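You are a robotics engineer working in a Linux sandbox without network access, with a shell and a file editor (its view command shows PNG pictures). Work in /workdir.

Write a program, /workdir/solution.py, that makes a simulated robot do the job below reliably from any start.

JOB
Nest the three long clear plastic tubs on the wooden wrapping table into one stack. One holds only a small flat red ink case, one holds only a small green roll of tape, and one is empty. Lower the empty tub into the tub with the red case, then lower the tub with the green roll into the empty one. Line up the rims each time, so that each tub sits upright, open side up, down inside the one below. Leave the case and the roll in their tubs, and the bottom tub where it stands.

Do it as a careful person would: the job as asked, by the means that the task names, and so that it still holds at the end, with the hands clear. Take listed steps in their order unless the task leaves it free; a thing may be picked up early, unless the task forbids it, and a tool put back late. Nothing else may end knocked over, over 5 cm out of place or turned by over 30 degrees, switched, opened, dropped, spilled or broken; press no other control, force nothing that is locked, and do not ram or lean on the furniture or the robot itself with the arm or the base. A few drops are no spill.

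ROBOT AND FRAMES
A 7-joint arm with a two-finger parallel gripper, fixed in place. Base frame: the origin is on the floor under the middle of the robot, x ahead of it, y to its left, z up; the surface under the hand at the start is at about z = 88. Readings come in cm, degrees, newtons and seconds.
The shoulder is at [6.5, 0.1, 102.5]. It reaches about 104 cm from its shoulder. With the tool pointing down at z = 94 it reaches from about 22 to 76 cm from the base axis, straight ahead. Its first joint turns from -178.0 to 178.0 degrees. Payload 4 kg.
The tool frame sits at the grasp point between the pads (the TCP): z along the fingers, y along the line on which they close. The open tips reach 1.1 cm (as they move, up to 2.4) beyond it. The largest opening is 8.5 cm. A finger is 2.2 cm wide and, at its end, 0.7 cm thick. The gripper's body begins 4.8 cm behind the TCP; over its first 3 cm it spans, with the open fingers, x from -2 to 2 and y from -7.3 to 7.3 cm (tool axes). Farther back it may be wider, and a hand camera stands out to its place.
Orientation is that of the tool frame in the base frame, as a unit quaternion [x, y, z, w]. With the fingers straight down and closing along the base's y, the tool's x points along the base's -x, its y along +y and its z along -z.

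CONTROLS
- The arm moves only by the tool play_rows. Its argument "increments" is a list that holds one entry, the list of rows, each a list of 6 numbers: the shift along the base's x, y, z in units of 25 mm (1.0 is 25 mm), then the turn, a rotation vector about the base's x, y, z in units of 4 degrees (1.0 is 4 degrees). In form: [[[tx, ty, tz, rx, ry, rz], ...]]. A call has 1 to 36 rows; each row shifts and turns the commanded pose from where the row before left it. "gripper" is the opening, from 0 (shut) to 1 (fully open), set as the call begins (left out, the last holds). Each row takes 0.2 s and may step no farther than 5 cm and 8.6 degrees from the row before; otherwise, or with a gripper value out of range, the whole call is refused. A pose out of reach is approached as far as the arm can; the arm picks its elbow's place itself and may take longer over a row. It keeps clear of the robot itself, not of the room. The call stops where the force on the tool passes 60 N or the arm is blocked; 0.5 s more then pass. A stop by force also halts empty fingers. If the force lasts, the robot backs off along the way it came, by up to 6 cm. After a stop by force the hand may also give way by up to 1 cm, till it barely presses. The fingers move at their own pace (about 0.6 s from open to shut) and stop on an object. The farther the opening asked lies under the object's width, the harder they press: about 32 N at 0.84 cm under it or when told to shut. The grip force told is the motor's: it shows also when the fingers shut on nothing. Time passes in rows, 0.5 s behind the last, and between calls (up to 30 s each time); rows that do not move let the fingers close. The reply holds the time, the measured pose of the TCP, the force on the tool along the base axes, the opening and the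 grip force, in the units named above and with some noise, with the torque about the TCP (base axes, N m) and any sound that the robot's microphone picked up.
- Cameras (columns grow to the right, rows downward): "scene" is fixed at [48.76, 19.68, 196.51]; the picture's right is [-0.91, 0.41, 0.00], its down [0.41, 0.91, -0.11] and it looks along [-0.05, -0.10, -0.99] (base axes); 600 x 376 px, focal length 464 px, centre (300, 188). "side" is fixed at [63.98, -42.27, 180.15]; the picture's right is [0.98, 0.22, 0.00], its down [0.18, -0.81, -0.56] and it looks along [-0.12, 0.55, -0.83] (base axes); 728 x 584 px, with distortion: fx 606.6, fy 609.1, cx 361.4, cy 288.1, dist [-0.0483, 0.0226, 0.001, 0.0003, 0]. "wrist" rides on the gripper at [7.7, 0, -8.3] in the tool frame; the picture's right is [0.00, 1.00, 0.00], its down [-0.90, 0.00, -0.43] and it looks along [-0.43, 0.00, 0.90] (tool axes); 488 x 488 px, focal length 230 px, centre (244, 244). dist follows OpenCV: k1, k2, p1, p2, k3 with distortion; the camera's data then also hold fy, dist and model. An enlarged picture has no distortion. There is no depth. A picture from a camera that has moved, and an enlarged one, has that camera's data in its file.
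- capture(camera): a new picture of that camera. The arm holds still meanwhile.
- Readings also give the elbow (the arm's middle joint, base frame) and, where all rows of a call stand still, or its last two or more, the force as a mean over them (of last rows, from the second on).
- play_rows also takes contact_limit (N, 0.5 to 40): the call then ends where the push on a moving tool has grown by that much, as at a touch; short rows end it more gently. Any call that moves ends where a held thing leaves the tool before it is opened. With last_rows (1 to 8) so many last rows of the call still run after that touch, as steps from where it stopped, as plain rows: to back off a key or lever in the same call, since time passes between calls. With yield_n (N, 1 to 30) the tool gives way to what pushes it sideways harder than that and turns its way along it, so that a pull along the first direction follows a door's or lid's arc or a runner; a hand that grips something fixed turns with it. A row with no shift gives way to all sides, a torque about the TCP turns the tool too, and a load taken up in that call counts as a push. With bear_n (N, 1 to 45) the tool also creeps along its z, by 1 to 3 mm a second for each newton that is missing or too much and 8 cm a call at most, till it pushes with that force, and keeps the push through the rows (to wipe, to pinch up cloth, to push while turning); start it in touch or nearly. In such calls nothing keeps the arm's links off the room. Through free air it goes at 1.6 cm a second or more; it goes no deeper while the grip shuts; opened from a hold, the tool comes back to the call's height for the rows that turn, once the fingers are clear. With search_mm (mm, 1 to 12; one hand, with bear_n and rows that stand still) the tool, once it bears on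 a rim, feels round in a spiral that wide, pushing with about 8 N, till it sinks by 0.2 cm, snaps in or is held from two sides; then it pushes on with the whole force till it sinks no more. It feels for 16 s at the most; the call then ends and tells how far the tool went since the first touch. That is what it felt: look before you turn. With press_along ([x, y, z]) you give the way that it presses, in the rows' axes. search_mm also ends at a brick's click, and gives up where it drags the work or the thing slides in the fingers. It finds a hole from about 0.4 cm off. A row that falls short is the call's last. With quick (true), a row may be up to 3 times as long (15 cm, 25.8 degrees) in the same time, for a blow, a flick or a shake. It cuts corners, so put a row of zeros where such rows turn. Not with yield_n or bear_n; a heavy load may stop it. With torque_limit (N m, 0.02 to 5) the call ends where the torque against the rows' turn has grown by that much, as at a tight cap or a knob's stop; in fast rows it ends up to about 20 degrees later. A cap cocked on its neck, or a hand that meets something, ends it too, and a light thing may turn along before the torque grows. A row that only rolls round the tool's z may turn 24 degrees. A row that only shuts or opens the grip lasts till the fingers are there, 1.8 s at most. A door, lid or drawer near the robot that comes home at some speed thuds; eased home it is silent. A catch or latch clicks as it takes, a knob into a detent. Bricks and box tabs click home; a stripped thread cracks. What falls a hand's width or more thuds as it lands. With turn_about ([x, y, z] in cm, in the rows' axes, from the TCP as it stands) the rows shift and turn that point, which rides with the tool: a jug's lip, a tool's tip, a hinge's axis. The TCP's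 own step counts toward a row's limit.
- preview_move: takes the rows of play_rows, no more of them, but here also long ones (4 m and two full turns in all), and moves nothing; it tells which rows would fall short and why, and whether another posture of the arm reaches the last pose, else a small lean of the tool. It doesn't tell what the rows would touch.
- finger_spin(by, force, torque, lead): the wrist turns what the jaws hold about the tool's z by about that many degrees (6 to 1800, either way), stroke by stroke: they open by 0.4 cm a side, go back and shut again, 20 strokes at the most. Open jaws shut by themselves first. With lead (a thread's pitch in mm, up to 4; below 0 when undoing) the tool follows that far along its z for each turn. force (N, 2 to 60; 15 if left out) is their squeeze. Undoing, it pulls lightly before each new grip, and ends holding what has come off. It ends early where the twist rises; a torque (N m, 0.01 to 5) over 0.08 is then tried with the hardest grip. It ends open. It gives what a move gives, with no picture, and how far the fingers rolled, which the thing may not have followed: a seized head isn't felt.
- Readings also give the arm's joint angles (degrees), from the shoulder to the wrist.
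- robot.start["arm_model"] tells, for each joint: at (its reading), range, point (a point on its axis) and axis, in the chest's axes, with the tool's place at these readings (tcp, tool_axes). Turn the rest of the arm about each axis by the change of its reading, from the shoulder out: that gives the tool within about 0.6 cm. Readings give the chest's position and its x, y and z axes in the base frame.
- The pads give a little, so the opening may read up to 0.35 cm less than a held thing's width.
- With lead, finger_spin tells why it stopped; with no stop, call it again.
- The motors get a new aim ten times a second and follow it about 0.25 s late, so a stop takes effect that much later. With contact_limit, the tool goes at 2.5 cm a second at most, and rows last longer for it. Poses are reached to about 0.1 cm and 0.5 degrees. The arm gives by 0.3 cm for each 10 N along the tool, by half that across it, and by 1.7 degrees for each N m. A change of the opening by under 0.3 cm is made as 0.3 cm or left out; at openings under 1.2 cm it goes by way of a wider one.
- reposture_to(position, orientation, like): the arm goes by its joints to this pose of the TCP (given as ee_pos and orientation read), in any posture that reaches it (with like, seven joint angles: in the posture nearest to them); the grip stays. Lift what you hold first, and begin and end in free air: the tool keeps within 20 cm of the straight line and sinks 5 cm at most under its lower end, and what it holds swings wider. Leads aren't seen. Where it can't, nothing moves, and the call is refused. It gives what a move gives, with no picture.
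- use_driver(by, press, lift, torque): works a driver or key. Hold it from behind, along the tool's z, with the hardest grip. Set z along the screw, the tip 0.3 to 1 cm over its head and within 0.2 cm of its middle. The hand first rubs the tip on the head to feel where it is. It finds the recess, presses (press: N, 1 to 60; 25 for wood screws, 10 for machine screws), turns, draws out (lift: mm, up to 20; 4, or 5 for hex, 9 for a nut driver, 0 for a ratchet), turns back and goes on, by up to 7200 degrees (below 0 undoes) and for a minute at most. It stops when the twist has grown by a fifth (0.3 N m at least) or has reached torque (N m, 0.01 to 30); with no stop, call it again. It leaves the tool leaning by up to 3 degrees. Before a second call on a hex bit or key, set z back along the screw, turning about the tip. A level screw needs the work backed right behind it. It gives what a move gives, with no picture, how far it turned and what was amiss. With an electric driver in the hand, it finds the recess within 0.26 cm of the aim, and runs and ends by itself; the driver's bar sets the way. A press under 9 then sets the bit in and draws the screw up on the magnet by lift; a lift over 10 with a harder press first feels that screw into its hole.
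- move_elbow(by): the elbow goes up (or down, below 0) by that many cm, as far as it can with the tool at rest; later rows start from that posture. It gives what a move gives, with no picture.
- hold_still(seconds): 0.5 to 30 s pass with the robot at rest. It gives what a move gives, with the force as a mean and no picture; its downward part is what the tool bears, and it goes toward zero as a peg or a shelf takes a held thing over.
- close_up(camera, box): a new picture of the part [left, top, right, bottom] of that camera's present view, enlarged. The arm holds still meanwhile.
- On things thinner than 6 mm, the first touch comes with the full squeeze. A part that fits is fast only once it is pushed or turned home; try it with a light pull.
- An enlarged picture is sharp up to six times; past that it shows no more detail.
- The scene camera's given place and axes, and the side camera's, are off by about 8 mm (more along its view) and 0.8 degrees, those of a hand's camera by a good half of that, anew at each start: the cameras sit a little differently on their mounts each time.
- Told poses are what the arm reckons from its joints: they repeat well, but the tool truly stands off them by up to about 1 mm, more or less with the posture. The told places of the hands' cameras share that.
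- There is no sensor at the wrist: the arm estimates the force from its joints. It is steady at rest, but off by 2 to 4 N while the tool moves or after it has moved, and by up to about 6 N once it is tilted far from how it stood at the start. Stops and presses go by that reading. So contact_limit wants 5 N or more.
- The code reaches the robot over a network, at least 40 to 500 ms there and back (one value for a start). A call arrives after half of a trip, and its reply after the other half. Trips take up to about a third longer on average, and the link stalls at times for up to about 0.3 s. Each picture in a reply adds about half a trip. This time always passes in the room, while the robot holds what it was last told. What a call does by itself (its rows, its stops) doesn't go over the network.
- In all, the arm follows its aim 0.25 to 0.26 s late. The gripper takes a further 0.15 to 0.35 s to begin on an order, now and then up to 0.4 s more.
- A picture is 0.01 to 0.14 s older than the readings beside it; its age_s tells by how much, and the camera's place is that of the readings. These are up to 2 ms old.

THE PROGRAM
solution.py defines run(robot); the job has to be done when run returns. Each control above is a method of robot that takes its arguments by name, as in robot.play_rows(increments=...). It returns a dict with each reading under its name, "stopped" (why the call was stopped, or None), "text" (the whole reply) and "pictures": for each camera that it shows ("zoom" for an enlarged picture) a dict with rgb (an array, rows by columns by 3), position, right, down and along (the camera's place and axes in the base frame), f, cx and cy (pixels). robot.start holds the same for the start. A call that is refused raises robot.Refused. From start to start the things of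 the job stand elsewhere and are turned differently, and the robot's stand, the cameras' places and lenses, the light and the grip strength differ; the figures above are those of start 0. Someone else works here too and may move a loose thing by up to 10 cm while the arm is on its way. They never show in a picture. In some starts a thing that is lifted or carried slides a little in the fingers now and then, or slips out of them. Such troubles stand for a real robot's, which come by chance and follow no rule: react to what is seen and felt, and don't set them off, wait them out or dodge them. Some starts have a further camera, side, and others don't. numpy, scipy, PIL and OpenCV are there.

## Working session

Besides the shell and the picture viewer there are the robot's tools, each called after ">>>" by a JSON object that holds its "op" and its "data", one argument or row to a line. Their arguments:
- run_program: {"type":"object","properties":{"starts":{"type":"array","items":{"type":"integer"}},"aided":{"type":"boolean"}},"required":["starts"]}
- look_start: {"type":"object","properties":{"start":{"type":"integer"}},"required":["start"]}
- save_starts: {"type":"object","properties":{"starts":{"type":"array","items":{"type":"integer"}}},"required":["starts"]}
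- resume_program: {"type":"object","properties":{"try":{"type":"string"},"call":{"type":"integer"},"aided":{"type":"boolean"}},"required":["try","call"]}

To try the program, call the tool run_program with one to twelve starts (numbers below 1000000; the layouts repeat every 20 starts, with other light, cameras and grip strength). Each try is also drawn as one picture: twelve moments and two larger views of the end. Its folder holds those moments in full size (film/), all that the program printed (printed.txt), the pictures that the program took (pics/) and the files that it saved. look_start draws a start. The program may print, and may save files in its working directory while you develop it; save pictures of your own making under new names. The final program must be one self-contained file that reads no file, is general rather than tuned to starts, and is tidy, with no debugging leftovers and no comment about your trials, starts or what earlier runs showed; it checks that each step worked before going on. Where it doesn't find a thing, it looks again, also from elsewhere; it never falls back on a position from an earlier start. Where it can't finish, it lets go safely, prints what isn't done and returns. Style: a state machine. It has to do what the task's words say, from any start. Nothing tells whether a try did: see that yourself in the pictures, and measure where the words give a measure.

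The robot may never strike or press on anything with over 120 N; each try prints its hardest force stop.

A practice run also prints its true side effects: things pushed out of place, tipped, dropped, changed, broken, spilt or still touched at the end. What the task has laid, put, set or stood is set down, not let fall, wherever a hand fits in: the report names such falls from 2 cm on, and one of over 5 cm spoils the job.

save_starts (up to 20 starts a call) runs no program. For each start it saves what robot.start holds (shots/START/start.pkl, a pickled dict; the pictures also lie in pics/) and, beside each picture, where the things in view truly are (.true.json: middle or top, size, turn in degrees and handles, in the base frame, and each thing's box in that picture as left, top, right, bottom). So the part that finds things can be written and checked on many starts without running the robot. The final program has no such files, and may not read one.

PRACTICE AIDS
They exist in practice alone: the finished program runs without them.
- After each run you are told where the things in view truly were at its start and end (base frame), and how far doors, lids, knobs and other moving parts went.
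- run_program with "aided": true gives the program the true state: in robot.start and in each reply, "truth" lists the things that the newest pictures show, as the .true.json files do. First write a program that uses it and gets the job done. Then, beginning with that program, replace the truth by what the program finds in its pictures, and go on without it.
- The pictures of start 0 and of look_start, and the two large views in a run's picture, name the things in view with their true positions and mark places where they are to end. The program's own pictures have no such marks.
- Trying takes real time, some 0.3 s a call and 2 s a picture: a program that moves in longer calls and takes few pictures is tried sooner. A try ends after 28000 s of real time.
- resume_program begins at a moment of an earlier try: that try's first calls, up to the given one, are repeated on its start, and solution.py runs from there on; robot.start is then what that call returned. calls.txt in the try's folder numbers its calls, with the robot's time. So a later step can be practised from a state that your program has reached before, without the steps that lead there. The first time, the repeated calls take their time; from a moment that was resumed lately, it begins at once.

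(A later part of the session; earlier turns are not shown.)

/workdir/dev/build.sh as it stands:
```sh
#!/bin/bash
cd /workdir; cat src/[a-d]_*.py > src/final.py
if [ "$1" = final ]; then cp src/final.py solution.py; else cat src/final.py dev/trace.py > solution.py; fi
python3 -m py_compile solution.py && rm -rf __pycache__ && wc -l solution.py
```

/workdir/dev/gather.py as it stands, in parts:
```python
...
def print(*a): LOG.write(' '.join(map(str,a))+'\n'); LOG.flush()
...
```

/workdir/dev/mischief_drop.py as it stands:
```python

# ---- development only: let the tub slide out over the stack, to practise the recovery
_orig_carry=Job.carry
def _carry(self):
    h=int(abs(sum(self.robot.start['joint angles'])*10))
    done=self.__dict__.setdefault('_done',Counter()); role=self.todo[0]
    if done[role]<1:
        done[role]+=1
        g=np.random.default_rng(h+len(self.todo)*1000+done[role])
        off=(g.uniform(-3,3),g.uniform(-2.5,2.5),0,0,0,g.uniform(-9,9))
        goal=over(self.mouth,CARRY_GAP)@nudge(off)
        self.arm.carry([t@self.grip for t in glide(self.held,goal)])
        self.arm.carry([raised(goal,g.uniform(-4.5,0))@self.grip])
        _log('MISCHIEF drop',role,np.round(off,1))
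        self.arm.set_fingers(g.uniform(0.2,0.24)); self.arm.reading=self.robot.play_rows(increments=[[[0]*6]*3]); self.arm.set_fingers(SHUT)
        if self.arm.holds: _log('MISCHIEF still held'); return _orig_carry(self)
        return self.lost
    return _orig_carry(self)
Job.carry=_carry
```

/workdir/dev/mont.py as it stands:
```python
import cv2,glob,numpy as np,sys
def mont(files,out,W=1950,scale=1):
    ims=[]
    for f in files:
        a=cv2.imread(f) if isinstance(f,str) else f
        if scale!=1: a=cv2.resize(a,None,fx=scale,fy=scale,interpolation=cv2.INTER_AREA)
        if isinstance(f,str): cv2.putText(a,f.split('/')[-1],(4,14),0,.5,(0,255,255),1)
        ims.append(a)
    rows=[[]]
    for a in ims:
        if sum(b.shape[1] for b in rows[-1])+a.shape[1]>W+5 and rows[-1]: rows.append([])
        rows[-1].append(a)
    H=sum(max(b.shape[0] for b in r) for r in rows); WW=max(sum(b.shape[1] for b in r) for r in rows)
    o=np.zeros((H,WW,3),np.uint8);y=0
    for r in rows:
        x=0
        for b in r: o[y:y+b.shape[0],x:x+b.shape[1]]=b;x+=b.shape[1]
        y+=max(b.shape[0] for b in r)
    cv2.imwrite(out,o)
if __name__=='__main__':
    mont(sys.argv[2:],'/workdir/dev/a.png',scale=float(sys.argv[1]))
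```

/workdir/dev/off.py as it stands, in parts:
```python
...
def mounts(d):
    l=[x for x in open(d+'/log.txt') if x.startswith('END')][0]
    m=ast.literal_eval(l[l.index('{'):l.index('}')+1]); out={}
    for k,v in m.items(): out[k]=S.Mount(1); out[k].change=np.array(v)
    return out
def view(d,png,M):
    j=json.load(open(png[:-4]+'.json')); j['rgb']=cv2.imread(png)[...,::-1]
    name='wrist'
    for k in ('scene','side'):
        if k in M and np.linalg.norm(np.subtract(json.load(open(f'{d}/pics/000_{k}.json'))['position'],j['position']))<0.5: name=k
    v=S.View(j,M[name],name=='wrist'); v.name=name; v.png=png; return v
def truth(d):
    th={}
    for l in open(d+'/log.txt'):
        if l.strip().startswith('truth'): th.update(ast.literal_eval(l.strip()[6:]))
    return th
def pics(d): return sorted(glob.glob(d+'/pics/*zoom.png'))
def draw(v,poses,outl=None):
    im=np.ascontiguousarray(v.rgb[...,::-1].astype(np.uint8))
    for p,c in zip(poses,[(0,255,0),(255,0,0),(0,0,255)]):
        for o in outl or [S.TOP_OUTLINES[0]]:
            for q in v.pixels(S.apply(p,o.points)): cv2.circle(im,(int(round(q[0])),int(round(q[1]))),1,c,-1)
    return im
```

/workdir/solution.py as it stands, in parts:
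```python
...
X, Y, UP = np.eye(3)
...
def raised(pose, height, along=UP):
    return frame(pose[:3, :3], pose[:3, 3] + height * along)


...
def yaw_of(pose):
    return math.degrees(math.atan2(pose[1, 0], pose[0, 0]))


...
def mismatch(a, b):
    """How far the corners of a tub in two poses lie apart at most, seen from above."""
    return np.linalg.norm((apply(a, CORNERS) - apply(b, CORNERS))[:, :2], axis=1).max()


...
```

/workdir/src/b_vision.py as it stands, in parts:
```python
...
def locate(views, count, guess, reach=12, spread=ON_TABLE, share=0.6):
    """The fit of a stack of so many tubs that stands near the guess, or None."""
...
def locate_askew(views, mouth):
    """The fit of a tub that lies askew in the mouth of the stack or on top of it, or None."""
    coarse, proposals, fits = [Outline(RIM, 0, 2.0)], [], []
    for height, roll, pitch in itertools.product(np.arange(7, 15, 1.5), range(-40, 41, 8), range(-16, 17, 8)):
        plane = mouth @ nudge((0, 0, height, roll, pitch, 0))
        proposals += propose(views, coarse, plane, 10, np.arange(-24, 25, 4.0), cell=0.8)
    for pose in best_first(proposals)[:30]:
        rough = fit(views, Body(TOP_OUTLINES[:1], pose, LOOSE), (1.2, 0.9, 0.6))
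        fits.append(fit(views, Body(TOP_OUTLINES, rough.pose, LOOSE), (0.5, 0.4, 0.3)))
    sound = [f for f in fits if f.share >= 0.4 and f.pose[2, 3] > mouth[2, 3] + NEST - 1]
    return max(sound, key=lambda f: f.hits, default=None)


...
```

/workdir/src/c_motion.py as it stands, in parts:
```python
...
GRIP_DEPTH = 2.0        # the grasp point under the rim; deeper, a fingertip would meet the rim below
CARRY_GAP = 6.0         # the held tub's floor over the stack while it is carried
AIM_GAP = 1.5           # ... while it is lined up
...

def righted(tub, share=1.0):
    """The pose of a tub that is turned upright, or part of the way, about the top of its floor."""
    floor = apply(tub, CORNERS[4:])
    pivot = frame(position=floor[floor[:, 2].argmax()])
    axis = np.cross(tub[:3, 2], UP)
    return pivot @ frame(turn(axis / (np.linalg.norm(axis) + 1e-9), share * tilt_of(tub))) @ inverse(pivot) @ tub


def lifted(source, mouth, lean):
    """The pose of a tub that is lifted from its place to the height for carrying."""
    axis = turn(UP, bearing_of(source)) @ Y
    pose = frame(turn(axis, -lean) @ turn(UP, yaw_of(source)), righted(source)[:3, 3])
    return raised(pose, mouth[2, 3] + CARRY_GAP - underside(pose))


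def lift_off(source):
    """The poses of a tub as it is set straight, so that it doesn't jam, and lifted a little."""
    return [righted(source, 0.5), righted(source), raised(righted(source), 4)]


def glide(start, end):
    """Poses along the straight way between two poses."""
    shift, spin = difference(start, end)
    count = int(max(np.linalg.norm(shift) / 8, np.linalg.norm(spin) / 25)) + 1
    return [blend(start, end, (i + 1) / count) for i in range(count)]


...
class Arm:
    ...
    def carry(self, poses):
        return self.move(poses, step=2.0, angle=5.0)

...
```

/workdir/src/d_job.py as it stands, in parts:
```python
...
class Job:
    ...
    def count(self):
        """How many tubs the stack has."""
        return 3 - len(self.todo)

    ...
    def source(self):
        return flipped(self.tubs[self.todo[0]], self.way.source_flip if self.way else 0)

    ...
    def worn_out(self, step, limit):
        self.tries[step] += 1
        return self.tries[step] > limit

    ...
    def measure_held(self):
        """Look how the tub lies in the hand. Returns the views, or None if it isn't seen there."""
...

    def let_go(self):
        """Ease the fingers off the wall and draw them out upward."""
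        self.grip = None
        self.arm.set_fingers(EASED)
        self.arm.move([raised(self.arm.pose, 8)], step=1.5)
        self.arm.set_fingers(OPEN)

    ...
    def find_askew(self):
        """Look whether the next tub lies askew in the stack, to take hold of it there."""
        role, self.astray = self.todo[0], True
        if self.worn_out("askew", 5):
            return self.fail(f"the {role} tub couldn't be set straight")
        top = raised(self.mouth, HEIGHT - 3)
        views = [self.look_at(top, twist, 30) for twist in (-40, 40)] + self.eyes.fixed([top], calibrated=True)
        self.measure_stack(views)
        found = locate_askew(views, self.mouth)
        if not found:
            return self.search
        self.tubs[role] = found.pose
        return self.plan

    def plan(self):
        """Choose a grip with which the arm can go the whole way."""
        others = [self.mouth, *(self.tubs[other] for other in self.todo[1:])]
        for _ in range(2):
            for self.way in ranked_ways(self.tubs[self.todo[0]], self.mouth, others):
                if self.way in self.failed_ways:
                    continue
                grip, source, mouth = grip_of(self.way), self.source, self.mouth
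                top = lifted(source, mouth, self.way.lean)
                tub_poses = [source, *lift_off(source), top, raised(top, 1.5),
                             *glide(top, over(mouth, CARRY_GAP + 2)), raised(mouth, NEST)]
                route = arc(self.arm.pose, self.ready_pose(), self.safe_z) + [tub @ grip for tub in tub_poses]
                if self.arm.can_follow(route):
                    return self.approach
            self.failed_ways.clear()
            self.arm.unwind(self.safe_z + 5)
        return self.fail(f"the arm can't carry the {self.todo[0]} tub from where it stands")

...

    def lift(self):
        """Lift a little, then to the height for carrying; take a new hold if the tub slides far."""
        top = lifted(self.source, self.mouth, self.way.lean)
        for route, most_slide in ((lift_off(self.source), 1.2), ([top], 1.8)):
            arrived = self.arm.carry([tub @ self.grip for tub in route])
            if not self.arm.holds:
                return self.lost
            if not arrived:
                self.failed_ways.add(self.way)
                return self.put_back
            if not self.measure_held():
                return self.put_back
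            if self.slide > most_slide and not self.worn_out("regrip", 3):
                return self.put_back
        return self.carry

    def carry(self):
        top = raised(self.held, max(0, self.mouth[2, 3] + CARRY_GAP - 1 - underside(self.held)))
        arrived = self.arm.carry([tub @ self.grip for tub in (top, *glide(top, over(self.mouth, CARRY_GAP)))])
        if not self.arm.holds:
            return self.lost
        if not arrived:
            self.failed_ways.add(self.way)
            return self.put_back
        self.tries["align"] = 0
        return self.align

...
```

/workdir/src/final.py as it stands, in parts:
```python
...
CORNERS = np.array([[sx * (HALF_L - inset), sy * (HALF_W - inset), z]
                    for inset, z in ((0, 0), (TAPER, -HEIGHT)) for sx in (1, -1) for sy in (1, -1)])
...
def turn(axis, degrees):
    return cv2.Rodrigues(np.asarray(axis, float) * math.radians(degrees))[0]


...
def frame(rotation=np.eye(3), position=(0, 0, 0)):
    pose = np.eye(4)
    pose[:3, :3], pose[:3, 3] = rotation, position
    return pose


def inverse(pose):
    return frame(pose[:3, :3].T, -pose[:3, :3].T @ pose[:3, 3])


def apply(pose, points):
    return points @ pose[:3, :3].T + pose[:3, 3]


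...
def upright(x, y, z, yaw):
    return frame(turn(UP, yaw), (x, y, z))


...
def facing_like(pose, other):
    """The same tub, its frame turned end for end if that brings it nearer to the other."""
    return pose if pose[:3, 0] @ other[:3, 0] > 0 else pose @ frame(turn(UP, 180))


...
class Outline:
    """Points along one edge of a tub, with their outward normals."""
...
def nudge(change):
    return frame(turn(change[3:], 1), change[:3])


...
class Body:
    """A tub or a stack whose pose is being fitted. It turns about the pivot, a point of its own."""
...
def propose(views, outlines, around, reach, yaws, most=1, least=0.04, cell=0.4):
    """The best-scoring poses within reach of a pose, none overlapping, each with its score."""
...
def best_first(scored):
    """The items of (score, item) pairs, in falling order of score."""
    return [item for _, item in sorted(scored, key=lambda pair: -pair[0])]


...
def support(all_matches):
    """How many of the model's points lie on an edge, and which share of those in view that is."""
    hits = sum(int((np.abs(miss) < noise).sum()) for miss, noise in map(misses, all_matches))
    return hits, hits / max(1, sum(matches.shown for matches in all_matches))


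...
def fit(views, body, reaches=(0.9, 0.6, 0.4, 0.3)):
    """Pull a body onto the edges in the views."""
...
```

```bash
cd /workdir && awk '/MISCHIEF/{c++} c>=1' runs/019_start17/log.txt | grep -v "STATE align" | sed "s/\[[-0-9, ]*\] */ /3; s/, 'roll.*//" | cut -c1-175 | head -30; cd dev; cat > t_ask3.py <<'E'
from off import *
d='/workdir/runs/019_start9'; th=truth(d); M=mounts(d); vs=[view(d,p,M) for p in pics(d)]
print(th['empty'],[(v.png[-12:-9],v.name[0:2]) for v in vs[-30:]])
E
python3 t_ask3.py
```

```text
MISCHIEF drop empty [-1.  -1.2  0.   0.   0.   6.9]
   52 play 74.7 [58.52, 9.67, 115.36] F [-1.6, 1.0, -1.3] w 1.88 [-23, 25, -30, 66, -15, 80, 56]  
        truth {'empty': ([51.8, 14.4, 107.2], -119.0, 10), 'red': ([51.3, 15.4, 94.5], -128.0, 0)}
   53 play 76.0 [58.53, 9.66, 115.33] F [-1.7, 1.0, -1.2] w 1.88 [-23, 25, -30, 66, -15, 80, 56]  
   54 play 77.4 [58.54, 9.69, 115.23] F [-1.2, -1.8, -1.6] w 0.4 [-23, 24, -30, 66, -15, 79, 56]  
        truth {'empty': ([51.9, 14.9, 108.1], -121.0, 3), 'red': ([51.0, 15.8, 94.5], -126.0, 0)}
MISCHIEF still held
STATE carry 
   55 play 78.9 [57.58, 10.3, 118.03] F [0.5, -2.0, -4.6] w 0.4 [-23, 20, -29, 67, -17, 79, 50]  
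        truth {'empty': ([51.5, 16.3, 111.0], -127.0, 2)}
        truth {'empty': ([51.5, 16.4, 111.0], -127.0, 2)}
        truth {'empty': ([51.5, 16.3, 111.0], -127.0, 2)}
      locate_held 3 [ 51.1  15.7 117.6] 52.4 364 0.42 [0.45, 0.35, 0.47] [ 0.3  0.4 -2.5  0.4  1.4 -0.5] empty err [ 0.8   0.   -0.07] 0.6 tilt 1.3/2
      locate 1 [ 50.9  15.5 101. ] 53.7 82 0.93   red err [ 0.29  0.04 -0.  ] 0.3 tilt 0.0/0
   59 play 82.5 [57.38, 10.34, 116.04] F [-0.7, -0.4, -4.2] w 0.4 [-25, 20, -30, 72, -18, 75, 53]  
        truth {'empty': ([51.3, 16.4, 109.0], -126.0, 1)}
        truth {'empty': ([51.3, 16.3, 109.0], -126.0, 1)}
      locate_held 3 [ 50.9  15.6 115.6] 53.3 336 0.38 [0.43, 0.29, 0.46] [ 0.3  0.3 -2.5 -0.1  1.2 -0.8] empty err [ 0.78  0.06 -0.07] 0.7 tilt 0.2/1
      locate 1 [ 50.9  15.5 101. ] 53.8 85 0.97   red err [ 0.25  0.09 -0.  ] 0.2 tilt 0.0/0
STATE enter 
   63 play 86.4 [57.57, 10.15, 114.42] F [-0.6, -2.2, -3.8] w 0.4 [-26, 20, -30, 75, -19, 72, 56] stopped in row 7: the force on the tool changed by as much as was asked; the 
        truth {'empty': ([51.6, 16.3, 107.4], -126.0, 1)}
        truth {'empty': ([51.5, 16.3, 107.4], -126.0, 1)}
        truth {'empty': ([51.5, 16.4, 107.4], -126.0, 1)}
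      locate_held 3 [ 51.   15.3 114.4] 55.1 321 0.37 [0.25, 0.31, 0.48] [ 0.4  0.3 -2.  -0.1  3.9  0.6] empty err [ 1.39  0.23 -0.42] -1.1 tilt 1.9/1
STATE withdraw 
   67 play 89.4 [57.51, 10.3, 118.6] F [-0.9, 0.0, -5.5] w 0.4 [-24, 21, -29, 67, -18, 80, 52]  
        truth {'empty': ([51.4, 16.4, 111.5], -126.0, 0)}
        truth {'empty': ([51.5, 16.4, 111.5], -126.0, 0)}
      locate_held 3 [ 50.8  15.4 118.1] 54.1 337 0.39 [0.38, 0.33, 0.45] [ 0.2  0.4 -2.5  0.2  0.8 -0.5] empty err [ 1.13 -0.01 -0.15] -0.1 tilt 0.5/0
([46.3, 18.5, 103.7], 44.0, 30) [('069', 'wr'), ('072', 'wr'), ('077', 'wr'), ('085', 'wr'), ('086', 'sc'), ('087', 'si'), ('092', 'wr'), ('093', 'sc'), ('094', 'si'), ('099', 'wr'), ('100', 'sc'), ('101', 'si'), ('106', 'wr'), ('107', 'sc'), ('108', 'si'), ('111', 'wr'), ('115', 'wr'), ('119', 'wr'), ('128', 'wr'), ('129', 'sc'), ('130', 'si'), ('135', 'wr'), ('136', 'sc'), ('137', 'si'), ('141', 'wr'), ('143', 'sc'), ('144', 'si'), ('148', 'wr'), ('149', 'sc'), ('150', 'si')]
```

```bash
cd /workdir/dev; cat > t_ask3.py <<'E'
from off import *
import itertools
d='/workdir/runs/019_start9'; th=truth(d); M=mounts(d); vs={p[-12:-9]:view(d,p,M) for p in pics(d)}
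r=th['red']; red=S.upright(r[0][0],r[0][1],101,r[1])
c,yaw,tilt=th['empty']; z=np.subtract(c,[48.5,16.3,98.6]); z/=np.linalg.norm(z); x=S.turn(S.UP,yaw)@S.X; x-=z*(x@z); x/=np.linalg.norm(x)
P=S.frame(np.c_[x,np.cross(z,x),z],np.array(c)+6.5*z)
print('rel',(S.inverse(red)@P)[:3,3].round(1))
for ks in (('077','085','086','087'),('119','128','129','130')):
    V=[vs[k] for k in ks]
    f=S.fit(V,S.Body(S.TOP_OUTLINES,P,S.LOOSE),(0.5,0.4,0.3)); print('truth fit',f.hits,round(f.share,2),[round(S.support([m])[1],2) for m in f.matches])
    coarse=[S.Outline(S.RIM,0,2.0)]; props=[]
    for h,ro,pi in itertools.product(np.arange(7,15,1.5),range(-40,41,8),range(-16,17,8)):
        props+=S.propose(V,coarse,red@S.nudge((0,0,h,ro,pi,0)),10,np.arange(-24,25,4.0),cell=0.8)
    ps=S.best_first(props); dd=[np.linalg.norm(S.apply(p,S.CORNERS[:4])-S.apply(S.facing_like(P,p),S.CORNERS[:4]),axis=1).max() for p in ps]
    print([(i,round(x,1)) for i,x in enumerate(dd) if x<3])
import mont; mont.mont([draw(v,[P]) for v in V],'/workdir/dev/a.png',scale=0.7)
E
python3 t_ask3.py
```

```text
rel [ 0.2 -3.5  8.2]
truth fit 848 0.62 [0.6, 0.69, 0.56, 0.64]
[(1, np.float64(2.6)), (57, np.float64(2.0)), (71, np.float64(2.7)), (78, np.float64(0.9)), (125, np.float64(2.0)), (159, np.float64(2.9))]
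truth fit 854 0.62 [0.58, 0.7, 0.56, 0.65]
[(1, np.float64(2.6)), (50, np.float64(2.0)), (69, np.float64(2.7)), (80, np.float64(0.9)), (121, np.float64(2.0)), (157, np.float64(2.9))]
```

```bash
cd /workdir && python3 - <<'E'
def sub(s,a,b):
    assert s.count(a)==1,(s.count(a),a); return s.replace(a,b)
p='src/c_motion.py'; s=open(p).read()
a=s.index('def righted'); b=s.index('def lifted'); s=s[:a]+s[b:]
a=s.index('def lift_off'); b=s.index('def glide'); s=s[:a]+s[b:]
s=sub(s,"turn(UP, yaw_of(source)), righted(source)[:3, 3])","source[:3, :3], source[:3, 3])")
open(p,'w').write(s)
p='src/b_vision.py'; s=open(p).read()
s=sub(s,"best_first(proposals)[:30]","best_first(proposals)[:120]")
open(p,'w').write(s)
p='src/d_job.py'; s=open(p).read()
s=sub(s,"[source, *lift_off(source), top,","[source, raised(source, TRIAL_LIFT), top,")
a=s.index('    def lift(self)'); b=s.index('    def carry(self)')
s=s[:a]+'''    def lift(self):
        """Lift a little, then to the height for carrying; take a new hold if the tub slides far."""
        top = lifted(self.source, self.mouth, self.way.lean)
        for goal, most_slide in ((raised(self.source, TRIAL_LIFT), 1.2), (top, 1.8)):
            arrived = self.arm.carry([goal @ self.grip])
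            if not self.arm.holds:
                return self.lost
            views = self.measure_held()
            if not arrived or (views and self.astray and self.drags_stack(views)):
                self.failed_ways.add(self.way)
                return self.put_back
            if not views or (self.slide > most_slide and not self.worn_out("regrip", 3)):
                return self.put_back
        return self.carry

'''+s[b:]
s=sub(s,'''    def let_go(self):''','''    def drags_stack(self, views):
        """Whether the stack has left its place, as it does if the held tub is jammed in it."""
        found = locate(views[:1], self.count, self.tubs["red"])
        return not found or mismatch(found.pose, self.tubs["red"]) > 0.8

    def let_go(self):''')
s=sub(s,'self.worn_out("askew", 5)','self.worn_out("askew", 4)')
open(p,'w').write(s)
p='src/c_motion.py'; s=open(p).read()
s=sub(s,'''CARRY_GAP = 6.0 ''','''TRIAL_LIFT = 4.0        # a tub is first lifted this far, to check the hold
CARRY_GAP = 6.0 ''')
open(p,'w').write(s)
E
dev/build.sh && cat dev/mischief_drop.py >> solution.py
```

```text
1096 solution.py
```

>>> {"op": "run_program", "data": {
  "starts": [3,15,9,0],
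  "aided": true
}}

```text
start 3: the program ran to its end; ended at 332 s after 239 calls; force stops 0; side effects: felt tote tipped; scrap tote was pushed out of place; picture: runs/020_start3/film.png
truly, at the start (base frame, cm): felt tote middle [69.6, -7.4, 94.5], turned -173.0 degrees; scrap tote top [46.7, 18.4, 88.5], turned -135.0 degrees; lace tote middle [32.0, 35.6, 94.5], turned 52.0 degrees; felt tote top [69.6, -7.4, 88.5], turned -173.0 degrees; scrap tote middle [46.7, 18.4, 94.5], turned -135.0 degrees; ink case middle [46.7, 18.4, 89.4], turned -135.0 degrees; hand vacuum power button middle [86.7, 10.2, 103.2], slid to -0.0 (shut 0.0, open 0.2); paper tape roll middle [32.0, 35.6, 89.3], turned 52.0 degrees
truly, at the end (base frame, cm): felt tote middle [57.3, 6.4, 96.0], turned -144.0 degrees; scrap tote top [42.2, 22.1, 88.5], turned -131.0 degrees; lace tote middle [31.4, 36.0, 94.5], turned 49.0 degrees; felt tote top [53.8, 11.3, 95.5], turned -144.0 degrees; scrap tote middle [42.2, 22.1, 94.5], turned -131.0 degrees; wire packet middle [80.3, 32.2, 113.6], turned 63.0 degrees; ink case middle [44.7, 20.1, 89.4], turned -131.0 degrees; hand vacuum power button middle [86.7, 10.2, 103.2], slid to -0.0 (shut 0.0, open 0.2); pom pom packet middle [80.3, 32.2, 109.0], turned 117.0 degrees; wood beads drawer middle [82.0, 33.9, 123.3], slid to 0.0 (shut 0.0, open 10.5); ear wires drawer middle [82.0, 33.9, 118.7], slid to 0.0 (shut 0.0, open 10.5); wire drawer middle [82.0, 33.9, 114.1], slid to -0.0 (shut 0.0, open 10.5); glass beads drawer middle [87.1, 28.9, 123.3], slid to 0.0 (shut 0.0, open 10.5); head pins drawer middle [87.1, 28.9, 118.7], slid to 0.0 (shut 0.0, open 10.5); heart packet middle [80.3, 32.2, 104.4], turned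 171.0 degrees; cones drawer middle [87.1, 28.9, 114.1], slid to 0.0 (shut 0.0, open 10.5)
truly, parts that move: hand vacuum power button slides from 0 (shut) to 2 (open) mm: -0 at the start, -0 to -0 on the way, -0 at the end; screw eyes drawer slides from 0 (shut) to 105 (open) mm: 0 at the start, 0 to 0 on the way, 0 at the end; fuses drawer slides from 0 (shut) to 105 (open) mm: 0 at the start, 0 to 0 on the way, 0 at the end; staples drawer slides from 0 (shut) to 105 (open) mm: 0 at the start, 0 to 0 on the way, 0 at the end; washers drawer slides from 0 (shut) to 105 (open) mm: 0 at the start, 0 to 0 on the way, 0 at the end; spare keys drawer slides from 0 (shut) to 105 (open) mm: 0 at the start, 0 to 0 on the way, 0 at the end; knobs drawer slides from 0 (shut) to 105 (open) mm: 0 at the start, 0 to 0 on the way, 0 at the end; key rings drawer slides from 0 (shut) to 105 (open) mm: 0 at the start, 0 to 0 on the way, 0 at the end
Not nested: the empty and the green tub, as the empty tub was found neither standing on the table nor in the stack.

start 15: the program ran to its end; ended at 371 s after 294 calls; force stops 0; side effects: none; picture: runs/020_start15/film.png
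truly, at the start (base frame, cm): felt tote middle [71.3, -5.7, 94.5], turned -150.0 degrees; scrap tote top [46.5, 18.7, 88.5], turned -123.0 degrees; lace tote middle [32.5, 39.6, 94.5], turned -135.0 degrees; felt tote top [71.3, -5.7, 88.5], turned -150.0 degrees; scrap tote middle [46.5, 18.7, 94.5], turned -123.0 degrees; ink case middle [46.5, 18.7, 89.4], turned -123.0 degrees
truly, at the end (base frame, cm): felt tote middle [44.7, 16.2, 99.9], turned -123.0 degrees; scrap tote top [44.7, 16.2, 88.5], turned -123.0 degrees; lace tote middle [44.7, 16.2, 105.4], turned -123.0 degrees; felt tote top [44.7, 16.2, 93.9], turned -123.0 degrees; paper tape roll middle [38.4, 5.7, 100.2], turned -106.0 degrees; scrap tote middle [44.7, 16.2, 94.5], turned -123.0 degrees; ink case middle [45.4, 17.1, 89.4], turned -123.0 degrees; ribbon reel middle [65.7, 46.4, 146.4], turned -50.0 degrees
truly, parts that move: screw eyes drawer slides from 0 (shut) to 105 (open) mm: 0 at the start, 0 to 0 on the way, 0 at the end; fuses drawer slides from 0 (shut) to 105 (open) mm: 0 at the start, 0 to 0 on the way, 0 at the end; staples drawer slides from 0 (shut) to 105 (open) mm: 0 at the start, 0 to 0 on the way, 0 at the end; washers drawer slides from 0 (shut) to 105 (open) mm: 0 at the start, 0 to 0 on the way, 0 at the end; spare keys drawer slides from 0 (shut) to 105 (open) mm: 0 at the start, 0 to 0 on the way, 0 at the end; knobs drawer slides from 0 (shut) to 105 (open) mm: 0 at the start, 0 to 0 on the way, 0 at the end; key rings drawer slides from 0 (shut) to 105 (open) mm: 0 at the start, 0 to 0 on the way, 0 at the end; bulbs drawer slides from 0 (shut) to 105 (open) mm: 0 at the start, 0 to 0 on the way, 0 at the end
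The three tubs are nested.

start 9: the program ran to its end; ended at 372 s after 382 calls; force stops 0; side effects: scrap tote was pushed out of place; picture: runs/020_start9/film.png
truly, at the start (base frame, cm): felt tote middle [68.7, -10.2, 94.5], turned 54.0 degrees; scrap tote top [46.7, 18.4, 88.5], turned -135.0 degrees; lace tote middle [31.0, 34.3, 94.5], turned -130.0 degrees; felt tote top [68.7, -10.2, 88.5], turned 54.0 degrees; scrap tote middle [46.7, 18.4, 94.5], turned -135.0 degrees; ink case middle [46.7, 18.4, 89.4], turned -135.0 degrees; fuse packet middle [65.0, 47.4, 118.2], turned 36.0 degrees; paper tape roll middle [31.0, 34.3, 89.3], turned -130.0 degrees; wire packet middle [80.3, 32.2, 113.6], turned 63.0 degrees; ear wire packet middle [80.3, 32.2, 118.2], turned 9.0 degrees; pom pom packet middle [80.3, 32.2, 109.0], turned 117.0 degrees; screw eyes drawer middle [66.8, 49.2, 114.1], slid to 0.0 (shut 0.0, open 10.5); fuses drawer middle [66.8, 49.2, 118.7], slid to 0.0 (shut 0.0, open 10.5); staples drawer middle [66.8, 49.2, 109.5], slid to 0.0 (shut 0.0, open 10.5); wooden bead middle [80.3, 32.2, 123.1], turned -45.0 degrees; heart packet middle [80.3, 32.2, 104.4], turned 171.0 degrees
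truly, at the end (base frame, cm): felt tote middle [63.2, 1.6, 99.9], turned 45.0 degrees; scrap tote top [63.2, 1.5, 88.5], turned -135.0 degrees; lace tote middle [63.2, 1.6, 105.3], turned -135.0 degrees; felt tote top [63.2, 1.5, 93.9], turned 45.0 degrees; paper tape roll middle [66.0, -2.3, 100.2], turned -106.0 degrees; scrap tote middle [63.2, 1.5, 94.5], turned -135.0 degrees; ink case middle [59.9, 3.8, 89.4], turned -137.0 degrees; hand vacuum power button middle [86.7, 10.2, 103.2], slid to -0.0 (shut 0.0, open 0.2); wooden bead middle [80.3, 32.2, 123.1], turned -45.0 degrees; ribbon reel middle [76.0, 29.1, 146.4], turned -44.0 degrees; ear wire packet middle [80.3, 32.2, 118.2], turned 9.0 degrees; wire packet middle [80.3, 32.2, 113.6], turned 63.0 degrees; glass beads drawer middle [87.1, 28.9, 123.3], slid to 0.0 (shut 0.0, open 10.5); wood beads drawer middle [82.0, 33.9, 123.3], slid to 0.0 (shut 0.0, open 10.5); head pins drawer middle [87.1, 28.9, 118.7], slid to 0.0 (shut 0.0, open 10.5); ear wires drawer middle [82.0, 33.9, 118.7], slid to 0.0 (shut 0.0, open 10.5)
truly, parts that move: screw eyes drawer slides from 0 (shut) to 105 (open) mm: 0 at the start, 0 to 0 on the way, 0 at the end; fuses drawer slides from 0 (shut) to 105 (open) mm: 0 at the start, 0 to 0 on the way, 0 at the end; staples drawer slides from 0 (shut) to 105 (open) mm: 0 at the start, 0 to 0 on the way, 0 at the end; washers drawer slides from 0 (shut) to 105 (open) mm: 0 at the start, 0 to 0 on the way, 0 at the end; ear wires drawer slides from 0 (shut) to 105 (open) mm: 0 at the start, 0 to 0 on the way, 0 at the end; hand vacuum power button slides from 0 (shut) to 2 (open) mm: -0 at the start, -0 to -0 on the way, -0 at the end; hinges drawer slides from 0 (shut) to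 105 (open) mm: -0 at the start, -0 to -0 on the way, -0 at the end; felt pads drawer slides from 0 (shut) to 105 (open) mm: 0 at the start, 0 to 0 on the way, 0 at the end
The three tubs are nested.

start 0: the program ran to its end; ended at 495 s after 411 calls; force stops 0; side effects: none; picture: runs/020_start0/film.png
truly, at the start (base frame, cm): felt tote middle [66.3, -10.5, 94.5], turned 159.0 degrees; scrap tote top [44.8, 13.6, 88.5], turned 56.0 degrees; lace tote middle [32.5, 32.5, 94.5], turned -135.0 degrees; felt tote top [66.3, -10.5, 88.5], turned 159.0 degrees; scrap tote middle [44.8, 13.6, 94.5], turned 56.0 degrees; ink case middle [44.8, 13.6, 89.4], turned 56.0 degrees; paper tape roll middle [32.5, 32.5, 89.3], turned -135.0 degrees
truly, at the end (base frame, cm): felt tote middle [41.5, 11.5, 99.9], turned -125.0 degrees; scrap tote top [41.5, 11.5, 88.5], turned 55.0 degrees; lace tote middle [41.5, 11.5, 105.4], turned -125.0 degrees; felt tote top [41.5, 11.5, 93.9], turned -125.0 degrees; paper tape roll middle [34.6, 1.5, 100.1], turned -122.0 degrees; scrap tote middle [41.5, 11.5, 94.5], turned 55.0 degrees; ink case middle [40.3, 9.8, 89.4], turned 54.0 degrees
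truly, parts that move: ear wires drawer slides from 0 (shut) to 105 (open) mm: 0 at the start, 0 to 0 on the way, 0 at the end; wood beads drawer slides from 0 (shut) to 105 (open) mm: 0 at the start, 0 to 0 on the way, 0 at the end; wire drawer slides from 0 (shut) to 105 (open) mm: -0 at the start, -0 to -0 on the way, -0 at the end; hand vacuum power button slides from 0 (shut) to 2 (open) mm: -0 at the start, -0 to -0 on the way, -0 at the end; hinges drawer slides from 0 (shut) to 105 (open) mm: -0 at the start, -0 to -0 on the way, -0 at the end; felt pads drawer slides from 0 (shut) to 105 (open) mm: 0 at the start, 0 to 0 on the way, 0 at the end; bulbs drawer slides from 0 (shut) to 105 (open) mm: 0 at the start, 0 to 0 on the way, 0 at the end; anchors drawer slides from 0 (shut) to 105 (open) mm: -0 at the start, -0 to -0 on the way, -0 at the end
The three tubs are nested.
```

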